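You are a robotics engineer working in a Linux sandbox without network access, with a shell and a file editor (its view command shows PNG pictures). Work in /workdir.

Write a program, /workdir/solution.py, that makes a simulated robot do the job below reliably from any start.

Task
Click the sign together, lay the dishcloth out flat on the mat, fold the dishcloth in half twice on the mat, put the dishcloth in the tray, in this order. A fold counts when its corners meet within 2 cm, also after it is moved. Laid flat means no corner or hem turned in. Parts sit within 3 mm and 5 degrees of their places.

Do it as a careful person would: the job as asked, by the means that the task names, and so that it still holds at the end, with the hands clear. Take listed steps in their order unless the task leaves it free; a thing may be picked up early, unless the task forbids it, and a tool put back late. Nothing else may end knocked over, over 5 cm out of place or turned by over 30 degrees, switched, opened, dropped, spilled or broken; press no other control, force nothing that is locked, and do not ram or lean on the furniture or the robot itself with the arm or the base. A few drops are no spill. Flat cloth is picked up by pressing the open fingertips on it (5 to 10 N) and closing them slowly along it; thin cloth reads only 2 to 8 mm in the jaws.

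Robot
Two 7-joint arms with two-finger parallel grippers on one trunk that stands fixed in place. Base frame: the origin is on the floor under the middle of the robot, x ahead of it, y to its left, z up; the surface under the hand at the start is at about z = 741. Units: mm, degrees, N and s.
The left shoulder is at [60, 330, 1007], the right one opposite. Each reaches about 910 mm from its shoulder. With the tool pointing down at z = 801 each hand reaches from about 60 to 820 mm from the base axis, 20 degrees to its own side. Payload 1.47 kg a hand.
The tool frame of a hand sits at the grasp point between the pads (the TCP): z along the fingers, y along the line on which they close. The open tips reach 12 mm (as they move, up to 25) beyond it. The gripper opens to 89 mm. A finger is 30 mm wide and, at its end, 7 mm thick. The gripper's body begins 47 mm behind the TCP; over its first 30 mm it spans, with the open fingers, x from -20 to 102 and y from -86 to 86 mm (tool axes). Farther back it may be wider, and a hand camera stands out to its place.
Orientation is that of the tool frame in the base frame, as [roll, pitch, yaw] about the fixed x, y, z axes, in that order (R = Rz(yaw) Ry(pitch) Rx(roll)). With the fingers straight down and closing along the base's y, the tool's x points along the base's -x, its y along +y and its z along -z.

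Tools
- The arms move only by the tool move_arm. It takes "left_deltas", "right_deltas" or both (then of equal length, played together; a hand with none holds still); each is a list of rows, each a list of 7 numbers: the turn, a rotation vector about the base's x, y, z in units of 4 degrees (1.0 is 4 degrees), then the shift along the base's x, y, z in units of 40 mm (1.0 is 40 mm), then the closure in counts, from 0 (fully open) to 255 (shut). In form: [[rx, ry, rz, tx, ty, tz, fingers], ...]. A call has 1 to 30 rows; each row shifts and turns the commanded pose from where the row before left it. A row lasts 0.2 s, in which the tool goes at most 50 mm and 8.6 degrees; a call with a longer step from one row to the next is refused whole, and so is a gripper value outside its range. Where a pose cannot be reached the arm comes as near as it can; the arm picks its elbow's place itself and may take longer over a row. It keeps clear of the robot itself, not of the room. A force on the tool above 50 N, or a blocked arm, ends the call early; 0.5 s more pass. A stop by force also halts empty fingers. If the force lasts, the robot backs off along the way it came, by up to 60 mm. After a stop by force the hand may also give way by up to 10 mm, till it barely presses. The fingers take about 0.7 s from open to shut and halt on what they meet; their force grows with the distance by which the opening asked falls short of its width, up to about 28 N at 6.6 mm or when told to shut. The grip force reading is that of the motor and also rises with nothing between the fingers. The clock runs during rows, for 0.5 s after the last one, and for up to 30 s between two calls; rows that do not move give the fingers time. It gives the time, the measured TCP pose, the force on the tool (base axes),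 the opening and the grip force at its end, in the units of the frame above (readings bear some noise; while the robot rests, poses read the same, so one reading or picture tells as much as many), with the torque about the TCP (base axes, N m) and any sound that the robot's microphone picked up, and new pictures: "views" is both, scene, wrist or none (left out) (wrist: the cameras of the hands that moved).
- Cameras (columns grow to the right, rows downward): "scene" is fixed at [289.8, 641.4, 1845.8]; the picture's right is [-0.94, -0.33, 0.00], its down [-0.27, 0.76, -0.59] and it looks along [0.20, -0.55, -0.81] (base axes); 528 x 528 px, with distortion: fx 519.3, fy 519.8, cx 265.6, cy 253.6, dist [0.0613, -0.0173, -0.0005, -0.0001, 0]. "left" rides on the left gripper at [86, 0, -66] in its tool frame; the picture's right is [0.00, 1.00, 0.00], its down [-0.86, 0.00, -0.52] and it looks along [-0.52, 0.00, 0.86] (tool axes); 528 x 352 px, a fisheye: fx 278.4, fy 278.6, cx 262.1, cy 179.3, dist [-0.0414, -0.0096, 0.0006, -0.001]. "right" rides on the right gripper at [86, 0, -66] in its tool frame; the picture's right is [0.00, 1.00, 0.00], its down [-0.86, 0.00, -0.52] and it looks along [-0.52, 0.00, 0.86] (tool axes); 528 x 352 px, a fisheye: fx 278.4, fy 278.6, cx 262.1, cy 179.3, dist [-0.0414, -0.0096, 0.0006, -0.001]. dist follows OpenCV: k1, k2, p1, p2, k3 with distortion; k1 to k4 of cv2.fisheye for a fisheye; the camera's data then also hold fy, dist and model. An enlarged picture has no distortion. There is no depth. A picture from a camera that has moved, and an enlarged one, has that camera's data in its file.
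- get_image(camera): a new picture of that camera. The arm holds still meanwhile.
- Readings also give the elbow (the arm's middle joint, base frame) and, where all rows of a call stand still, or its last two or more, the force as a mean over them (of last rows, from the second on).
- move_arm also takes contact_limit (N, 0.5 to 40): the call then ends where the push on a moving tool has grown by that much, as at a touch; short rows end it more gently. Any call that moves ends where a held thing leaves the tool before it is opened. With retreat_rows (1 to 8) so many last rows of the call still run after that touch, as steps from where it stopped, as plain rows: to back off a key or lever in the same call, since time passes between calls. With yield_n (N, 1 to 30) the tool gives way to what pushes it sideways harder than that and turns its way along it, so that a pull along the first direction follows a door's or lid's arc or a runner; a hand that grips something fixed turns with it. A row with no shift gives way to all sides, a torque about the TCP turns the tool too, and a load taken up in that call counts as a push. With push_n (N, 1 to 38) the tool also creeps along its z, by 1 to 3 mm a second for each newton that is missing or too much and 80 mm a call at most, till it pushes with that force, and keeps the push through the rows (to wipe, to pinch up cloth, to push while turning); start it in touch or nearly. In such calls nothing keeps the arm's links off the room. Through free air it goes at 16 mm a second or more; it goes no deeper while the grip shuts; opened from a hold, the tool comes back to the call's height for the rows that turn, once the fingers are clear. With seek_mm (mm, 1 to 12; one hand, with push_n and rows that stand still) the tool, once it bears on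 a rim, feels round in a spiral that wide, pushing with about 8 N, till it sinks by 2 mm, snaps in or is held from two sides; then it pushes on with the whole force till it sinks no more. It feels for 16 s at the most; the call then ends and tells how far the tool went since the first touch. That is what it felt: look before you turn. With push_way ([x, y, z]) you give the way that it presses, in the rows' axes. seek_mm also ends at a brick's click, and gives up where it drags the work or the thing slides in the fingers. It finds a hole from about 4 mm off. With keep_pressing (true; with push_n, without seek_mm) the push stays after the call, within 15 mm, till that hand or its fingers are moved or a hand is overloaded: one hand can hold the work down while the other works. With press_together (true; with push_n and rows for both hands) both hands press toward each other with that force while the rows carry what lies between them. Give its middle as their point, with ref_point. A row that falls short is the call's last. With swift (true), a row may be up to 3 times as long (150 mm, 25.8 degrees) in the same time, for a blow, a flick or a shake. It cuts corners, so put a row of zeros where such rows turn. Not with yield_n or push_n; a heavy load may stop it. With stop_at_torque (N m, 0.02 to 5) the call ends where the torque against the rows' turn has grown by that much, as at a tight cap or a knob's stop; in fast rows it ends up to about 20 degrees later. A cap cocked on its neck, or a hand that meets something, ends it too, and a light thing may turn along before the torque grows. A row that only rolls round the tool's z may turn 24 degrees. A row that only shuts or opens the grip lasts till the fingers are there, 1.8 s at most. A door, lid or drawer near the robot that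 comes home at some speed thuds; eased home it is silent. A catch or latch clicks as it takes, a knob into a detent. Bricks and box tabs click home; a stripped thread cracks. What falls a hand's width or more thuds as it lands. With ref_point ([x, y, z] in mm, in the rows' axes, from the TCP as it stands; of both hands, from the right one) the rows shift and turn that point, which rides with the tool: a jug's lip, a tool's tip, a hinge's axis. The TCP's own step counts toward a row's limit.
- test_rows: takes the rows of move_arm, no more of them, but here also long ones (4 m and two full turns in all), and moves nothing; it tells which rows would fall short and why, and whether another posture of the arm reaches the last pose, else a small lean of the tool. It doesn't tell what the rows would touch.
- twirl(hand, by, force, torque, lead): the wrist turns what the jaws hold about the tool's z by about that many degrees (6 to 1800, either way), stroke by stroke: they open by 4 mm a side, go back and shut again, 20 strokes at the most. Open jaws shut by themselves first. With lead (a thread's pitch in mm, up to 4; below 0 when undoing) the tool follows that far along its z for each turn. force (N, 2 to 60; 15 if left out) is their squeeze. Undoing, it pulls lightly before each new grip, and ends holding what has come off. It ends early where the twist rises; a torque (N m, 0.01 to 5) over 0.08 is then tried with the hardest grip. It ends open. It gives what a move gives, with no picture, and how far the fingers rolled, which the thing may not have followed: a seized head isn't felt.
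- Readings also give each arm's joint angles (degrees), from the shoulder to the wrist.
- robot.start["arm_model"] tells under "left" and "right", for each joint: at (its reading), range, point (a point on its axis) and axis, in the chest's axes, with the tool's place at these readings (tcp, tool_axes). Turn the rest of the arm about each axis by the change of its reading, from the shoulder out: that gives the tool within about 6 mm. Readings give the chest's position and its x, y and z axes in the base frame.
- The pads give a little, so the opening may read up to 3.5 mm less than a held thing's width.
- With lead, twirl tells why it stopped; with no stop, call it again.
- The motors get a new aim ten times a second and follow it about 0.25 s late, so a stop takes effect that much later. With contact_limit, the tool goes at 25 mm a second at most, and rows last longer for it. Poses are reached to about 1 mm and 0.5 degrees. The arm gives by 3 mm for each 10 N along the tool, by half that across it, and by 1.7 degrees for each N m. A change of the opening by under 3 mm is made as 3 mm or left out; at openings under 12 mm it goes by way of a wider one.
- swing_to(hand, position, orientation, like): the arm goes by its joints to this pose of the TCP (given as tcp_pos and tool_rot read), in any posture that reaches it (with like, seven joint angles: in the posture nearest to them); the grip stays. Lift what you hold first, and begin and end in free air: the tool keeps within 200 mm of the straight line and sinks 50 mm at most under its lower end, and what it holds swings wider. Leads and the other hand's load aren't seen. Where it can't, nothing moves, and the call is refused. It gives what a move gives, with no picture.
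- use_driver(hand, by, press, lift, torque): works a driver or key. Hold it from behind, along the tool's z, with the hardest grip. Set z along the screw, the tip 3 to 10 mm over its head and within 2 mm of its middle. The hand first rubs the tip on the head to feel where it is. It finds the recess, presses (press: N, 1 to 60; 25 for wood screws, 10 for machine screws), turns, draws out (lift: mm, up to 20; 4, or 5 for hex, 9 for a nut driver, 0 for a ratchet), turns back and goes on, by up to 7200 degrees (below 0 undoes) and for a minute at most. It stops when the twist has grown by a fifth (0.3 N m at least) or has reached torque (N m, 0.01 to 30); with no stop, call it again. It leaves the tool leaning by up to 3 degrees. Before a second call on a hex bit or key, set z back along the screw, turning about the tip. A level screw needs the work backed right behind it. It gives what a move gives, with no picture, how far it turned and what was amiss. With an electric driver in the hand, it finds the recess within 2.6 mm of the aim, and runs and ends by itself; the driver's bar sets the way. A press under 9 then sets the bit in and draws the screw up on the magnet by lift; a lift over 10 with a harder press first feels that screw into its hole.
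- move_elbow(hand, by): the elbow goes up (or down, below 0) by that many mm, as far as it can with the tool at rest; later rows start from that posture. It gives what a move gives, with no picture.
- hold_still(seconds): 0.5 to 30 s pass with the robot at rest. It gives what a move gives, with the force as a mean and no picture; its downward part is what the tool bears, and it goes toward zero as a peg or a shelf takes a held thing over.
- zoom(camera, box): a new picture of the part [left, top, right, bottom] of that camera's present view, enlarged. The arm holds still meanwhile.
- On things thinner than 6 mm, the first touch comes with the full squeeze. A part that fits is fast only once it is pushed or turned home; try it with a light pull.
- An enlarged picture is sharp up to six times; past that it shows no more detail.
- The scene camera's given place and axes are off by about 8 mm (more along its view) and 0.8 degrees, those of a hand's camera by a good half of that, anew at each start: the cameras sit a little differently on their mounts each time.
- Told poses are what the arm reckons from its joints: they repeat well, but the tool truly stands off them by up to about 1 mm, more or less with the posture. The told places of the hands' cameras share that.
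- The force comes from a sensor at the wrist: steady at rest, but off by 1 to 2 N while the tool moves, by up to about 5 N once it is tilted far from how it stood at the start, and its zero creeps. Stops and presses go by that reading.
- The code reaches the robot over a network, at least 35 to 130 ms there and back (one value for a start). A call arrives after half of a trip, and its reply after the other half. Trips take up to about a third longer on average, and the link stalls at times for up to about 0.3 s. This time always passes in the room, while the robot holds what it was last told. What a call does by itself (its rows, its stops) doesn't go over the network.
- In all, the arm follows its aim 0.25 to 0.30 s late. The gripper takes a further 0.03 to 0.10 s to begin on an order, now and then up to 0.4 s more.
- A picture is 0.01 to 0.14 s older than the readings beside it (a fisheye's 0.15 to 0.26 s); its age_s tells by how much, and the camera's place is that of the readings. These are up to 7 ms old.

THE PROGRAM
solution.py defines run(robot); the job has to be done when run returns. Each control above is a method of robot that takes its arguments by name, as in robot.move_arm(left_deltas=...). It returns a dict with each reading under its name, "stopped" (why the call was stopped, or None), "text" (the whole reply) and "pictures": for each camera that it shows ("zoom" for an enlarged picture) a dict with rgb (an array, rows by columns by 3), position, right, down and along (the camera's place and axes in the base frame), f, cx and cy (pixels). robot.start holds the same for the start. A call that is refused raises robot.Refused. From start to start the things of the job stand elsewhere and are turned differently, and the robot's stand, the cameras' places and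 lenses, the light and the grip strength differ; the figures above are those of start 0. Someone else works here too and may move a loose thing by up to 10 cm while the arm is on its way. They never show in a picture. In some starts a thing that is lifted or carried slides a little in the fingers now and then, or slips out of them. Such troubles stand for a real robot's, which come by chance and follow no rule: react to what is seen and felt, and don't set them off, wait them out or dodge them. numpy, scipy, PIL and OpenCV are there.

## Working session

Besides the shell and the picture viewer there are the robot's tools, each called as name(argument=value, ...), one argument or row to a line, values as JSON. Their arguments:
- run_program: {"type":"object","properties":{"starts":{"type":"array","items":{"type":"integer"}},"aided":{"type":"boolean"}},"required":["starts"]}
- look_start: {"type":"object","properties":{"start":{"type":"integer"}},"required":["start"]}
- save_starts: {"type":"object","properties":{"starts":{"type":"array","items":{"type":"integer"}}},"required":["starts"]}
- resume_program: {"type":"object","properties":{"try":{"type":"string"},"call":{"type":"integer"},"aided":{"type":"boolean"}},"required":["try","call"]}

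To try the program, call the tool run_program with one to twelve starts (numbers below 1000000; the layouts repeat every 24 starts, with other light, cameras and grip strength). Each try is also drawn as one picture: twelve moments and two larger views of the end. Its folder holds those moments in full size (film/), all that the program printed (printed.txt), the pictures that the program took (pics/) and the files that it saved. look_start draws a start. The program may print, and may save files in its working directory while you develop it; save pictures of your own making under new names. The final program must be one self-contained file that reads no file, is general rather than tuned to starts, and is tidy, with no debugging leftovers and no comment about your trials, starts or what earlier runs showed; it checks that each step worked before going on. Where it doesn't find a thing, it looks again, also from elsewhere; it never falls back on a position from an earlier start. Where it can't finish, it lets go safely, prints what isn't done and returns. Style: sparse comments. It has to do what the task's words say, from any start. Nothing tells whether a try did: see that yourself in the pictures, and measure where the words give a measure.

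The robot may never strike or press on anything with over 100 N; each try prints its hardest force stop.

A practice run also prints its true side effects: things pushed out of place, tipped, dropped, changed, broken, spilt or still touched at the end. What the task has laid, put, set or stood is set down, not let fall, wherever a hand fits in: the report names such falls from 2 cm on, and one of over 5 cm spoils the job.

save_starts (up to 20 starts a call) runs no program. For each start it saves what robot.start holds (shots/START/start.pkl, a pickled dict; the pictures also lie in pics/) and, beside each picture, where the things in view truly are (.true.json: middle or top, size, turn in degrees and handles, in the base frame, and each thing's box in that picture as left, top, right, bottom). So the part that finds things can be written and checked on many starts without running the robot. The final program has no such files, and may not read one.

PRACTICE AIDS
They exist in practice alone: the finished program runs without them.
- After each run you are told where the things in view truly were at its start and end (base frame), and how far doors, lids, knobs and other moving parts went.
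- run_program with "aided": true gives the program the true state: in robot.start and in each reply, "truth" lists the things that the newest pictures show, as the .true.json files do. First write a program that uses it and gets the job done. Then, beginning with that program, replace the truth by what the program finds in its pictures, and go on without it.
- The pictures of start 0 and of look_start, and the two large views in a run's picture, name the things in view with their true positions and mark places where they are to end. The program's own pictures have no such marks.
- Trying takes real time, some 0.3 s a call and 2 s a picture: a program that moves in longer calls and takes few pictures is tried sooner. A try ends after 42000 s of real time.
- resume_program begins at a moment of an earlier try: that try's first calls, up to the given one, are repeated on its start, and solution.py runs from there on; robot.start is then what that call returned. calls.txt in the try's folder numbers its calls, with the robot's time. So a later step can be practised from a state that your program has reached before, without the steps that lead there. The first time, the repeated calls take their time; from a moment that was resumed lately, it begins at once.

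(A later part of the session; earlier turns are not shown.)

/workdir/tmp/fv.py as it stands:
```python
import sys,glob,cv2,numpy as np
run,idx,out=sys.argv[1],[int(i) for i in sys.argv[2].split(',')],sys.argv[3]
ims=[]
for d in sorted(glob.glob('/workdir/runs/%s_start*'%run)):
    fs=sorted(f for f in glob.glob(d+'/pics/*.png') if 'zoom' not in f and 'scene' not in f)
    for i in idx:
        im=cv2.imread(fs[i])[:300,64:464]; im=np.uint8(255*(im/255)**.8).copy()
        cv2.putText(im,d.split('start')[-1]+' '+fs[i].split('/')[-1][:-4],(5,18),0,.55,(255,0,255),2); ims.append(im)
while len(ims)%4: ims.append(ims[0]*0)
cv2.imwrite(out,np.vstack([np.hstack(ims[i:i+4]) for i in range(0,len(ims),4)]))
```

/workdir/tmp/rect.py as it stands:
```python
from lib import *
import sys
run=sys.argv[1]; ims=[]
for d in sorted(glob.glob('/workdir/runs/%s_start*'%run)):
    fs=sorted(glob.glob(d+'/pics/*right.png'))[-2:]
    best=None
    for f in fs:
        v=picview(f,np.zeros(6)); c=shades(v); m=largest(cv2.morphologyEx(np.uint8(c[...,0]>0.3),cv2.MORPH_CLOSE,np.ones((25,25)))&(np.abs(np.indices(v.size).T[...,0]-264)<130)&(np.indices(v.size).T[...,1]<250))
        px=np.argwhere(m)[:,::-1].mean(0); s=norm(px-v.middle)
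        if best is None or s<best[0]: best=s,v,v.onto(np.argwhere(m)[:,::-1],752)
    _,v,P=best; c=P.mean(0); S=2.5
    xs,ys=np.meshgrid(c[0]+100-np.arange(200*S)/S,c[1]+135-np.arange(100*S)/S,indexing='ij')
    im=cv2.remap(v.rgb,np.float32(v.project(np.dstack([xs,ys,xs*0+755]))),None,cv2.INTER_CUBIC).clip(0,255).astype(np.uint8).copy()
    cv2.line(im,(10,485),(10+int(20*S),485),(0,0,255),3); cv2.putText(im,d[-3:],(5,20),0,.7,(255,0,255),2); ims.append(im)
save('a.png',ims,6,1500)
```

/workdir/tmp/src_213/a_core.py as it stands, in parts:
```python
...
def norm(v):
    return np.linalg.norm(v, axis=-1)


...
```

run_program(
  starts=[321,322,323,324,325,326,327,328,329,330,331,332],
)

```text
start 321: the program ran to its end; ended at 825 s after 508 calls; force stops 0; side effects: none; picture: runs/223_start321/film.png
truly, at the start (base frame, mm): card frame middle [617.0, -348.0, 769.0], turned 26.0 degrees; offer card middle [626.0, 85.0, 778.0], turned -78.0 degrees; header clip middle [719.0, 137.0, 755.0], turned -104.0 degrees; sign post middle [661.0, -264.0, 749.0], turned -124.0 degrees; sign post middle [740.0, -372.0, 749.0], turned -28.0 degrees; dishcloth middle [470.0, 277.0, 741.0], its own corners [[259.0, 416.0, 741.0], [270.0, 134.0, 741.0], [672.0, 145.0, 741.0], [661.0, 426.0, 741.0]], 100% lying open; mat top [440.0, -150.0, 741.0], turned -90.0 degrees; show tray top [560.0, -562.0, 744.0], turned -90.0 degrees; tray middle [560.0, -562.0, 771.0], turned -90.0 degrees
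truly, at the end (base frame, mm): card frame middle [664.0, -50.0, 842.0], turned 90.0 degrees; offer card middle [665.0, -49.0, 860.0], turned -90.0 degrees; header clip middle [666.0, -49.0, 895.0], turned 90.0 degrees; sign post middle [665.0, -18.0, 790.0], turned -142.0 degrees; sign post middle [665.0, -82.0, 790.0], turned -138.0 degrees; dishcloth middle [481.0, -569.0, 751.0], its own corners [[528.0, -469.0, 754.0], [526.0, -466.0, 748.0], [527.0, -460.0, 746.0], [530.0, -465.0, 745.0]], 26% lying open; mat top [440.0, -150.0, 741.0], turned -90.0 degrees; show tray top [560.0, -562.0, 744.0], turned -90.0 degrees; tray middle [560.0, -562.0, 771.0], turned -90.0 degrees
Done.

start 322: the program ran to its end; ended at 795 s after 505 calls; force stops 0; side effects: none; picture: runs/223_start322/film.png
truly, at the start (base frame, mm): card frame middle [700.0, -240.0, 768.0], turned -79.0 degrees; offer card middle [743.0, 162.0, 778.0], turned -100.0 degrees; header clip middle [721.0, 269.0, 755.0], turned -3.0 degrees; sign post middle [676.0, -98.0, 750.0], turned -20.0 degrees; sign post middle [767.0, -70.0, 749.0], turned 109.0 degrees; dishcloth middle [461.0, 312.0, 740.0], its own corners [[267.0, 431.0, 698.0], [274.0, 153.0, 736.0], [673.0, 198.0, 741.0], [637.0, 477.0, 741.0]], 100% lying open; mat top [490.0, -50.0, 741.0], turned -90.0 degrees; show tray top [592.0, -472.0, 744.0], turned -91.0 degrees; sign foot middle [715.0, 50.0, 752.0], turned -90.0 degrees; tray middle [592.0, -472.0, 771.0], turned -91.0 degrees
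truly, at the end (base frame, mm): card frame middle [715.0, 51.0, 842.0], turned 90.0 degrees; offer card middle [714.0, 52.0, 860.0], turned -90.0 degrees; header clip middle [714.0, 51.0, 895.0], turned -90.0 degrees; sign post middle [715.0, 82.0, 790.0], turned -162.0 degrees; sign post middle [715.0, 18.0, 790.0], turned -134.0 degrees; dishcloth middle [514.0, -469.0, 750.0], its own corners [[572.0, -370.0, 758.0], [566.0, -367.0, 752.0], [567.0, -365.0, 751.0], [569.0, -368.0, 745.0]], 26% lying open; mat top [490.0, -50.0, 741.0], turned -90.0 degrees; show tray top [592.0, -472.0, 744.0], turned -91.0 degrees; tray middle [592.0, -472.0, 771.0], turned -91.0 degrees
Done.

start 323: the program ran to its end; ended at 811 s after 490 calls; force stops 0; side effects: none; picture: runs/223_start323/film.png
truly, at the start (base frame, mm): card frame middle [715.0, -44.0, 768.0], turned 104.0 degrees; offer card middle [625.0, 317.0, 778.0], turned -119.0 degrees; header clip middle [757.0, 408.0, 755.0], turned -20.0 degrees; sign post middle [694.0, -169.0, 749.0], turned -71.0 degrees; sign post middle [615.0, 53.0, 750.0], turned -17.0 degrees; dishcloth middle [399.0, 460.0, 739.0], its own corners [[233.0, 651.0, 740.0], [225.0, 379.0, 673.0], [556.0, 277.0, 742.0], [623.0, 550.0, 741.0]], 99% lying open; mat top [440.0, 50.0, 741.0], turned -90.0 degrees; show tray top [565.0, -367.0, 744.0], turned -94.0 degrees; tray middle [565.0, -367.0, 771.0], turned -94.0 degrees; card block middle [623.0, 318.0, 750.0], turned -119.0 degrees; sign foot middle [665.0, 150.0, 752.0], turned -90.0 degrees
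truly, at the end (base frame, mm): card frame middle [665.0, 150.0, 842.0], turned 89.0 degrees; offer card middle [665.0, 150.0, 860.0], turned 89.0 degrees; header clip middle [666.0, 150.0, 895.0], turned -91.0 degrees; sign post middle [665.0, 118.0, 790.0], turned -150.0 degrees; sign post middle [665.0, 182.0, 790.0], turned -130.0 degrees; dishcloth middle [491.0, -366.0, 750.0], its own corners [[539.0, -264.0, 758.0], [538.0, -264.0, 748.0], [542.0, -261.0, 747.0], [543.0, -262.0, 745.0]], 26% lying open; mat top [440.0, 50.0, 741.0], turned -90.0 degrees; show tray top [565.0, -367.0, 744.0], turned -94.0 degrees; tray middle [565.0, -367.0, 771.0], turned -94.0 degrees
Done.

start 324: the program ran to its end; ended at 965 s after 585 calls; force stops 0; side effects: none; picture: runs/223_start324/film.png
truly, at the start (base frame, mm): card frame middle [670.0, -179.0, 768.0], turned 164.0 degrees; offer card middle [667.0, 197.0, 778.0], turned -78.0 degrees; header clip middle [578.0, 326.0, 755.0], turned 92.0 degrees; sign post middle [657.0, -271.0, 749.0], turned -3.0 degrees; sign post middle [686.0, -101.0, 749.0], turned -130.0 degrees; dishcloth middle [389.0, 295.0, 738.0], its own corners [[229.0, 465.0, 707.0], [228.0, 188.0, 672.0], [565.0, 133.0, 742.0], [595.0, 389.0, 745.0]], 91% lying open; mat top [440.0, -50.0, 741.0], turned -90.0 degrees; show tray top [509.0, -455.0, 744.0], turned -94.0 degrees; card block middle [665.0, 196.0, 750.0], turned -78.0 degrees; sign foot middle [665.0, 50.0, 752.0], turned -90.0 degrees; tray middle [509.0, -455.0, 771.0], turned -94.0 degrees
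truly, at the end (base frame, mm): card frame middle [664.0, 49.0, 842.0], turned -90.0 degrees; offer card middle [665.0, 50.0, 860.0], turned -90.0 degrees; header clip middle [666.0, 50.0, 895.0], turned 90.0 degrees; sign post middle [665.0, 17.0, 790.0], turned -132.0 degrees; sign post middle [665.0, 81.0, 790.0], turned -150.0 degrees; dishcloth middle [435.0, -456.0, 750.0], its own corners [[496.0, -362.0, 761.0], [495.0, -362.0, 748.0], [499.0, -357.0, 746.0], [502.0, -362.0, 745.0]], 27% lying open; mat top [440.0, -50.0, 741.0], turned -90.0 degrees; show tray top [509.0, -455.0, 744.0], turned -94.0 degrees; tray middle [509.0, -455.0, 771.0], turned -94.0 degrees
Trying again: the frame is not seen in the fingers.
Trying again: the frame is not seen in the fingers.
Done.

start 325: the program ran to its end; ended at 969 s after 572 calls; force stops 0; side effects: none; picture: runs/223_start325/film.png
truly, at the start (base frame, mm): card frame middle [709.0, -202.0, 768.0], turned -128.0 degrees; offer card middle [615.0, 224.0, 778.0], turned -64.0 degrees; header clip middle [546.0, 405.0, 755.0], turned 57.0 degrees; sign post middle [599.0, -66.0, 775.0], turned -109.0 degrees; sign post middle [591.0, -142.0, 749.0], turned -141.0 degrees; dishcloth middle [373.0, 349.0, 742.0], its own corners [[221.0, 549.0, 741.0], [165.0, 282.0, 697.0], [521.0, 160.0, 742.0], [585.0, 426.0, 751.0]], 100% lying open; mat top [390.0, -50.0, 741.0], turned -90.0 degrees; show tray top [501.0, -437.0, 744.0], turned -84.0 degrees; card block middle [613.0, 223.0, 750.0], turned -64.0 degrees; sign foot middle [615.0, 50.0, 752.0], turned -90.0 degrees; tray middle [501.0, -437.0, 771.0], turned -84.0 degrees; leaflet middle [774.0, 87.0, 873.0], turned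 -91.0 degrees
truly, at the end (base frame, mm): card frame middle [614.0, 49.0, 842.0], turned -90.0 degrees; offer card middle [615.0, 49.0, 860.0], turned -90.0 degrees; header clip middle [615.0, 50.0, 895.0], turned -90.0 degrees; sign post middle [614.0, 17.0, 790.0], turned -83.0 degrees; sign post middle [615.0, 81.0, 790.0], turned 150.0 degrees; dishcloth middle [437.0, -440.0, 750.0], its own corners [[484.0, -336.0, 758.0], [478.0, -335.0, 749.0], [485.0, -333.0, 747.0], [488.0, -337.0, 745.0]], 27% lying open; mat top [390.0, -50.0, 741.0], turned -90.0 degrees; show tray top [501.0, -437.0, 744.0], turned -84.0 degrees; tray middle [501.0, -437.0, 771.0], turned -84.0 degrees
Done.

start 326: the program ran to its end; ended at 1101 s after 667 calls; force stops 0; side effects: none; picture: runs/223_start326/film.png
truly, at the start (base frame, mm): card frame middle [751.0, -263.0, 768.0], turned -141.0 degrees; offer card middle [763.0, 161.0, 778.0], turned -71.0 degrees; header clip middle [779.0, 326.0, 755.0], turned -79.0 degrees; sign post middle [690.0, 205.0, 749.0], turned -34.0 degrees; sign post middle [721.0, -60.0, 749.0], turned 54.0 degrees; dishcloth middle [510.0, 308.0, 739.0], its own corners [[378.0, 523.0, 741.0], [322.0, 264.0, 675.0], [637.0, 106.0, 742.0], [742.0, 358.0, 741.0]], 100% lying open; mat top [540.0, -50.0, 741.0], turned -90.0 degrees; show tray top [629.0, -493.0, 744.0], turned -84.0 degrees; tray middle [629.0, -493.0, 771.0], turned -84.0 degrees; card block middle [761.0, 160.0, 750.0], turned -71.0 degrees
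truly, at the end (base frame, mm): card frame middle [765.0, 50.0, 842.0], turned 90.0 degrees; offer card middle [765.0, 51.0, 860.0], turned -90.0 degrees; header clip middle [764.0, 51.0, 895.0], turned -91.0 degrees; sign post middle [765.0, 82.0, 790.0], turned 159.0 degrees; sign post middle [765.0, 18.0, 790.0], turned 19.0 degrees; dishcloth middle [552.0, -500.0, 750.0], its own corners [[603.0, -398.0, 760.0], [596.0, -395.0, 749.0], [601.0, -393.0, 747.0], [603.0, -398.0, 745.0]], 27% lying open; mat top [540.0, -50.0, 741.0], turned -90.0 degrees; show tray top [629.0, -493.0, 744.0], turned -84.0 degrees; tray middle [629.0, -493.0, 771.0], turned -84.0 degrees
Trying again: the right hand did not arrive: stopped in row 5 (right hand): the held thing left the tool; the commanded pose is now the measured one.
Trying again: the post slipped out of the fingers.
Trying again: the right arm was stopped: stopped (right hand): the held thing left the tool; the commanded pose is now the measured one.
Trying again: the post slipped out of the fingers.
Trying again: the left arm was stopped: stopped (left hand): the held thing left the tool; the commanded pose is now the measured one.
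Trying again: the post slipped out of the fingers.
Done.

start 327: the program ran to its end; ended at 786 s after 492 calls; force stops 0; side effects: none; picture: runs/223_start327/film.png
truly, at the start (base frame, mm): card frame middle [660.0, -177.0, 768.0], turned -77.0 degrees; offer card middle [705.0, 235.0, 778.0], turned -63.0 degrees; header clip middle [572.0, 276.0, 756.0], turned 87.0 degrees; sign post middle [616.0, 240.0, 749.0], turned 106.0 degrees; sign post middle [681.0, -8.0, 749.0], turned -111.0 degrees; dishcloth middle [481.0, 402.0, 741.0], its own corners [[234.0, 454.0, 741.0], [347.0, 196.0, 742.0], [717.0, 353.0, 741.0], [604.0, 610.0, 741.0]], 100% lying open; mat top [440.0, 0.0, 741.0], turned -90.0 degrees; show tray top [496.0, -449.0, 744.0], turned -103.0 degrees; card block middle [703.0, 234.0, 750.0], turned -63.0 degrees; sign foot middle [665.0, 100.0, 752.0], turned -90.0 degrees; leaflet middle [856.0, 113.0, 873.0], turned -89.0 degrees; tray middle [496.0, -449.0, 771.0], turned -103.0 degrees
truly, at the end (base frame, mm): card frame middle [665.0, 100.0, 842.0], turned -90.0 degrees; offer card middle [664.0, 101.0, 860.0], turned -90.0 degrees; header clip middle [664.0, 101.0, 895.0], turned 90.0 degrees; sign post middle [665.0, 68.0, 790.0], turned 168.0 degrees; sign post middle [665.0, 132.0, 790.0], turned 159.0 degrees; dishcloth middle [417.0, -431.0, 751.0], its own corners [[489.0, -343.0, 756.0], [488.0, -343.0, 750.0], [489.0, -339.0, 748.0], [489.0, -342.0, 745.0]], 26% lying open; mat top [440.0, 0.0, 741.0], turned -90.0 degrees; show tray top [496.0, -449.0, 744.0], turned -103.0 degrees; tray middle [496.0, -449.0, 771.0], turned -103.0 degrees
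Trying again: the clip has been moved.
Done.

start 328: the program ran to its end; ended at 977 s after 607 calls; force stops 0; side effects: none; picture: runs/223_start328/film.png
truly, at the start (base frame, mm): card frame middle [685.0, -271.0, 768.0], turned 109.0 degrees; offer card middle [735.0, 154.0, 778.0], turned -93.0 degrees; header clip middle [654.0, 177.0, 755.0], turned -109.0 degrees; sign post middle [696.0, -180.0, 749.0], turned 25.0 degrees; sign post middle [771.0, -290.0, 749.0], turned -121.0 degrees; dishcloth middle [474.0, 249.0, 742.0], its own corners [[279.0, 408.0, 740.0], [264.0, 128.0, 729.0], [661.0, 114.0, 754.0], [680.0, 375.0, 741.0]], 100% lying open; mat top [490.0, -100.0, 741.0], turned -90.0 degrees; show tray top [609.0, -524.0, 744.0], turned -99.0 degrees; card block middle [734.0, 154.0, 750.0], turned -93.0 degrees; sign foot middle [715.0, 0.0, 752.0], turned -90.0 degrees; tray middle [609.0, -524.0, 771.0], turned -99.0 degrees
truly, at the end (base frame, mm): card frame middle [715.0, 0.0, 842.0], turned -90.0 degrees; offer card middle [716.0, 0.0, 860.0], turned -90.0 degrees; header clip middle [716.0, 0.0, 895.0], turned -90.0 degrees; sign post middle [715.0, -32.0, 790.0], turned -94.0 degrees; sign post middle [715.0, 32.0, 790.0], turned -78.0 degrees; dishcloth middle [537.0, -509.0, 750.0], its own corners [[598.0, -413.0, 758.0], [594.0, -415.0, 755.0], [598.0, -412.0, 755.0], [599.0, -414.0, 752.0]], 26% lying open; mat top [490.0, -100.0, 741.0], turned -90.0 degrees; show tray top [609.0, -524.0, 744.0], turned -99.0 degrees; tray middle [609.0, -524.0, 771.0], turned -99.0 degrees
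Done.

start 329: the program ran to its end; ended at 792 s after 490 calls; force stops 0; side effects: none; picture: runs/223_start329/film.png
truly, at the start (base frame, mm): card frame middle [640.0, -146.0, 769.0], turned -168.0 degrees; offer card middle [687.0, 216.0, 778.0], turned -70.0 degrees; header clip middle [717.0, 326.0, 755.0], turned -90.0 degrees; sign post middle [650.0, -49.0, 749.0], turned 162.0 degrees; sign post middle [723.0, -103.0, 749.0], turned -98.0 degrees; dishcloth middle [384.0, 328.0, 736.0], its own corners [[231.0, 485.0, 689.0], [228.0, 206.0, 674.0], [569.0, 178.0, 742.0], [584.0, 459.0, 741.0]], 92% lying open; mat top [440.0, 0.0, 741.0], turned -90.0 degrees; show tray top [495.0, -425.0, 744.0], turned -99.0 degrees; tray middle [495.0, -425.0, 771.0], turned -99.0 degrees; card block middle [686.0, 215.0, 750.0], turned -70.0 degrees; sign foot middle [665.0, 100.0, 752.0], turned -90.0 degrees; leaflet middle [860.0, 113.0, 873.0], turned -88.0 degrees; stock carton middle [870.0, -520.0, 795.0], turned -90.0 degrees
truly, at the end (base frame, mm): card frame middle [665.0, 100.0, 842.0], turned -90.0 degrees; offer card middle [666.0, 101.0, 860.0], turned -90.0 degrees; header clip middle [666.0, 101.0, 895.0], turned -90.0 degrees; sign post middle [665.0, 68.0, 790.0], turned -150.0 degrees; sign post middle [665.0, 132.0, 790.0], turned -149.0 degrees; dishcloth middle [420.0, -411.0, 750.0], its own corners [[490.0, -319.0, 756.0], [488.0, -318.0, 749.0], [490.0, -319.0, 747.0], [492.0, -321.0, 745.0]], 27% lying open; mat top [440.0, 0.0, 741.0], turned -90.0 degrees; show tray top [495.0, -425.0, 744.0], turned -99.0 degrees; tray middle [495.0, -425.0, 771.0], turned -99.0 degrees
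Done.

start 330: the program ran to its end; ended at 848 s after 514 calls; force stops 0; side effects: none; picture: runs/223_start330/film.png
truly, at the start (base frame, mm): card frame middle [701.0, 24.0, 768.0], turned 112.0 degrees; offer card middle [765.0, 291.0, 778.0], turned -102.0 degrees; header clip middle [727.0, 407.0, 755.0], turned -135.0 degrees; sign post middle [688.0, 312.0, 749.0], turned -3.0 degrees; sign post middle [674.0, -82.0, 750.0], turned 31.0 degrees; dishcloth middle [455.0, 448.0, 739.0], its own corners [[269.0, 574.0, 696.0], [268.0, 294.0, 726.0], [664.0, 328.0, 741.0], [637.0, 608.0, 741.0]], 100% lying open; mat top [490.0, 50.0, 741.0], turned -90.0 degrees; show tray top [561.0, -386.0, 744.0], turned -88.0 degrees; tray middle [561.0, -386.0, 771.0], turned -88.0 degrees
truly, at the end (base frame, mm): card frame middle [714.0, 150.0, 842.0], turned 90.0 degrees; offer card middle [715.0, 150.0, 860.0], turned 90.0 degrees; header clip middle [715.0, 150.0, 895.0], turned 91.0 degrees; sign post middle [715.0, 181.0, 790.0], turned -49.0 degrees; sign post middle [715.0, 117.0, 790.0], turned 132.0 degrees; dishcloth middle [509.0, -390.0, 750.0], its own corners [[558.0, -289.0, 758.0], [557.0, -288.0, 748.0], [557.0, -284.0, 746.0], [559.0, -287.0, 745.0]], 27% lying open; mat top [490.0, 50.0, 741.0], turned -90.0 degrees; show tray top [561.0, -386.0, 744.0], turned -88.0 degrees; tray middle [561.0, -386.0, 771.0], turned -88.0 degrees
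Trying again: the post has been moved.
Done.

start 331: the program ran to its end; ended at 837 s after 529 calls; force stops 1, the hardest at 50 N; side effects: none; picture: runs/223_start331/film.png
truly, at the start (base frame, mm): card frame middle [669.0, -75.0, 768.0], turned -85.0 degrees; offer card middle [709.0, 313.0, 778.0], turned -87.0 degrees; header clip middle [718.0, 443.0, 755.0], turned -23.0 degrees; sign post middle [704.0, 47.0, 749.0], turned 46.0 degrees; sign post middle [780.0, -97.0, 749.0], turned -25.0 degrees; dishcloth middle [473.0, 459.0, 740.0], its own corners [[259.0, 562.0, 708.0], [298.0, 286.0, 741.0], [694.0, 361.0, 741.0], [638.0, 637.0, 741.0]], 100% lying open; mat top [490.0, 50.0, 741.0], turned -90.0 degrees; show tray top [551.0, -321.0, 744.0], turned -99.0 degrees; tray middle [551.0, -321.0, 771.0], turned -99.0 degrees; card block middle [707.0, 313.0, 750.0], turned -87.0 degrees
truly, at the end (base frame, mm): card frame middle [714.0, 150.0, 842.0], turned -91.0 degrees; offer card middle [714.0, 151.0, 860.0], turned -91.0 degrees; header clip middle [713.0, 152.0, 895.0], turned -90.0 degrees; sign post middle [715.0, 182.0, 790.0], turned 180.0 degrees; sign post middle [714.0, 118.0, 790.0], turned -161.0 degrees; dishcloth middle [478.0, -309.0, 750.0], its own corners [[540.0, -218.0, 762.0], [537.0, -213.0, 752.0], [545.0, -212.0, 751.0], [547.0, -216.0, 745.0]], 26% lying open; mat top [490.0, 50.0, 741.0], turned -90.0 degrees; show tray top [551.0, -321.0, 744.0], turned -99.0 degrees; tray middle [551.0, -321.0, 771.0], turned -99.0 degrees
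Done.

start 332: the program ran to its end; ended at 1249 s after 749 calls; force stops 0; side effects: none; picture: runs/223_start332/film.png
truly, at the start (base frame, mm): card frame middle [681.0, -186.0, 768.0], turned -6.0 degrees; offer card middle [641.0, 204.0, 778.0], turned -94.0 degrees; header clip middle [622.0, 385.0, 755.0], turned 91.0 degrees; sign post middle [790.0, -134.0, 749.0], turned 11.0 degrees; sign post middle [663.0, -80.0, 749.0], turned 113.0 degrees; dishcloth middle [410.0, 331.0, 740.0], its own corners [[216.0, 466.0, 708.0], [216.0, 185.0, 727.0], [615.0, 202.0, 741.0], [599.0, 483.0, 741.0]], 100% lying open; mat top [440.0, -50.0, 741.0], turned -90.0 degrees; show tray top [522.0, -482.0, 744.0], turned -93.0 degrees; tray middle [522.0, -482.0, 771.0], turned -93.0 degrees; card block middle [639.0, 204.0, 750.0], turned -94.0 degrees; sign foot middle [665.0, 50.0, 752.0], turned -90.0 degrees
truly, at the end (base frame, mm): card frame middle [665.0, 49.0, 842.0], turned 90.0 degrees; offer card middle [664.0, 48.0, 860.0], turned -90.0 degrees; header clip middle [664.0, 49.0, 895.0], turned 90.0 degrees; sign post middle [665.0, 17.0, 790.0], turned -92.0 degrees; sign post middle [665.0, 81.0, 790.0], turned -142.0 degrees; dishcloth middle [448.0, -479.0, 750.0], its own corners [[511.0, -386.0, 762.0], [508.0, -384.0, 748.0], [511.0, -380.0, 746.0], [513.0, -384.0, 745.0]], 26% lying open; mat top [440.0, -50.0, 741.0], turned -90.0 degrees; show tray top [522.0, -482.0, 744.0], turned -93.0 degrees; tray middle [522.0, -482.0, 771.0], turned -93.0 degrees
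Trying again: the right arm was stopped: stopped (right hand): the held thing left the tool; the commanded pose is now the measured one.
Trying again: the frame slipped out of the fingers.
Trying again: the left arm was stopped: stopped (left hand): the held thing left the tool; the commanded pose is now the measured one.
Trying again: the clip slipped out of the fingers.
Done.
```

```bash
cd /workdir; cat > tmp/own223.py <<'E'
import numpy as np, itertools
C={321:[[528.0, -469.0, 754.0], [526.0, -466.0, 748.0], [527.0, -460.0, 746.0], [530.0, -465.0, 745.0]],
322:[[572.0, -370.0, 758.0], [566.0, -367.0, 752.0], [567.0, -365.0, 751.0], [569.0, -368.0, 745.0]],
323:[[539.0, -264.0, 758.0], [538.0, -264.0, 748.0], [542.0, -261.0, 747.0], [543.0, -262.0, 745.0]],
324:[[496.0, -362.0, 761.0], [495.0, -362.0, 748.0], [499.0, -357.0, 746.0], [502.0, -362.0, 745.0]],
325:[[484.0, -336.0, 758.0], [478.0, -335.0, 749.0], [485.0, -333.0, 747.0], [488.0, -337.0, 745.0]],
326:[[603.0, -398.0, 760.0], [596.0, -395.0, 749.0], [601.0, -393.0, 747.0], [603.0, -398.0, 745.0]],
327:[[489.0, -343.0, 756.0], [488.0, -343.0, 750.0], [489.0, -339.0, 748.0], [489.0, -342.0, 745.0]],
328:[[598.0, -413.0, 758.0], [594.0, -415.0, 755.0], [598.0, -412.0, 755.0], [599.0, -414.0, 752.0]],
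329:[[490.0, -319.0, 756.0], [488.0, -318.0, 749.0], [490.0, -319.0, 747.0], [492.0, -321.0, 745.0]],
330:[[558.0, -289.0, 758.0], [557.0, -288.0, 748.0], [557.0, -284.0, 746.0], [559.0, -287.0, 745.0]],
331:[[540.0, -218.0, 762.0], [537.0, -213.0, 752.0], [545.0, -212.0, 751.0], [547.0, -216.0, 745.0]],
332:[[511.0, -386.0, 762.0], [508.0, -384.0, 748.0], [511.0, -380.0, 746.0], [513.0, -384.0, 745.0]]}
for k,c in C.items():
    c=np.array(c); print(k, round(max(np.linalg.norm(a-b) for a,b in itertools.combinations(c,2)),1), round(max(np.linalg.norm((a-b)[:2]) for a,b in itertools.combinations(c,2)),1))
E
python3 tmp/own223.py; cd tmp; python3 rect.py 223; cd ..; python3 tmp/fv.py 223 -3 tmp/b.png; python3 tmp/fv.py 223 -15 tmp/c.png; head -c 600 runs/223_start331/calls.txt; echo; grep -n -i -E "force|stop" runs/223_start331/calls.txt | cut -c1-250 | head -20
```

```text
321 12.1 9.1
322 13.5 7.1
323 13.7 5.4
324 17.1 7.0
325 13.6 10.2
326 15.0 7.6
327 11.0 4.1
328 6.2 5.1
329 11.4 5.0
330 13.2 5.1
331 18.5 10.4
332 17.2 6.0
1 3.5 s swing_to
2 4.3 s move_arm
3 8.3 s swing_to
4 9.6 s hold_still
5 9.7 s get_image
6 11.4 s swing_to
7 12.7 s hold_still
8 12.8 s get_image
9 15.4 s swing_to
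10 16.8 s hold_still
11 16.8 s get_image
12 19.4 s swing_to
13 20.2 s move_arm
14 21.8 s swing_to
15 24.1 s swing_to
16 25.4 s hold_still
17 25.5 s get_image
18 28.1 s swing_to
19 29.4 s hold_still
20 29.4 s get_image
21 31.0 s swing_to
22 32.4 s hold_still
23 32.4 s get_image
24 45.9 s swing_to
25 48.7 s swing_to
26 50.0 s hold_still
27 50.1 s get_image
28 50.3 s zoom
29 54.1 s swing_to
30 55.5 s hold_still
31 55.5 s zoom
32 57.2 s 
```

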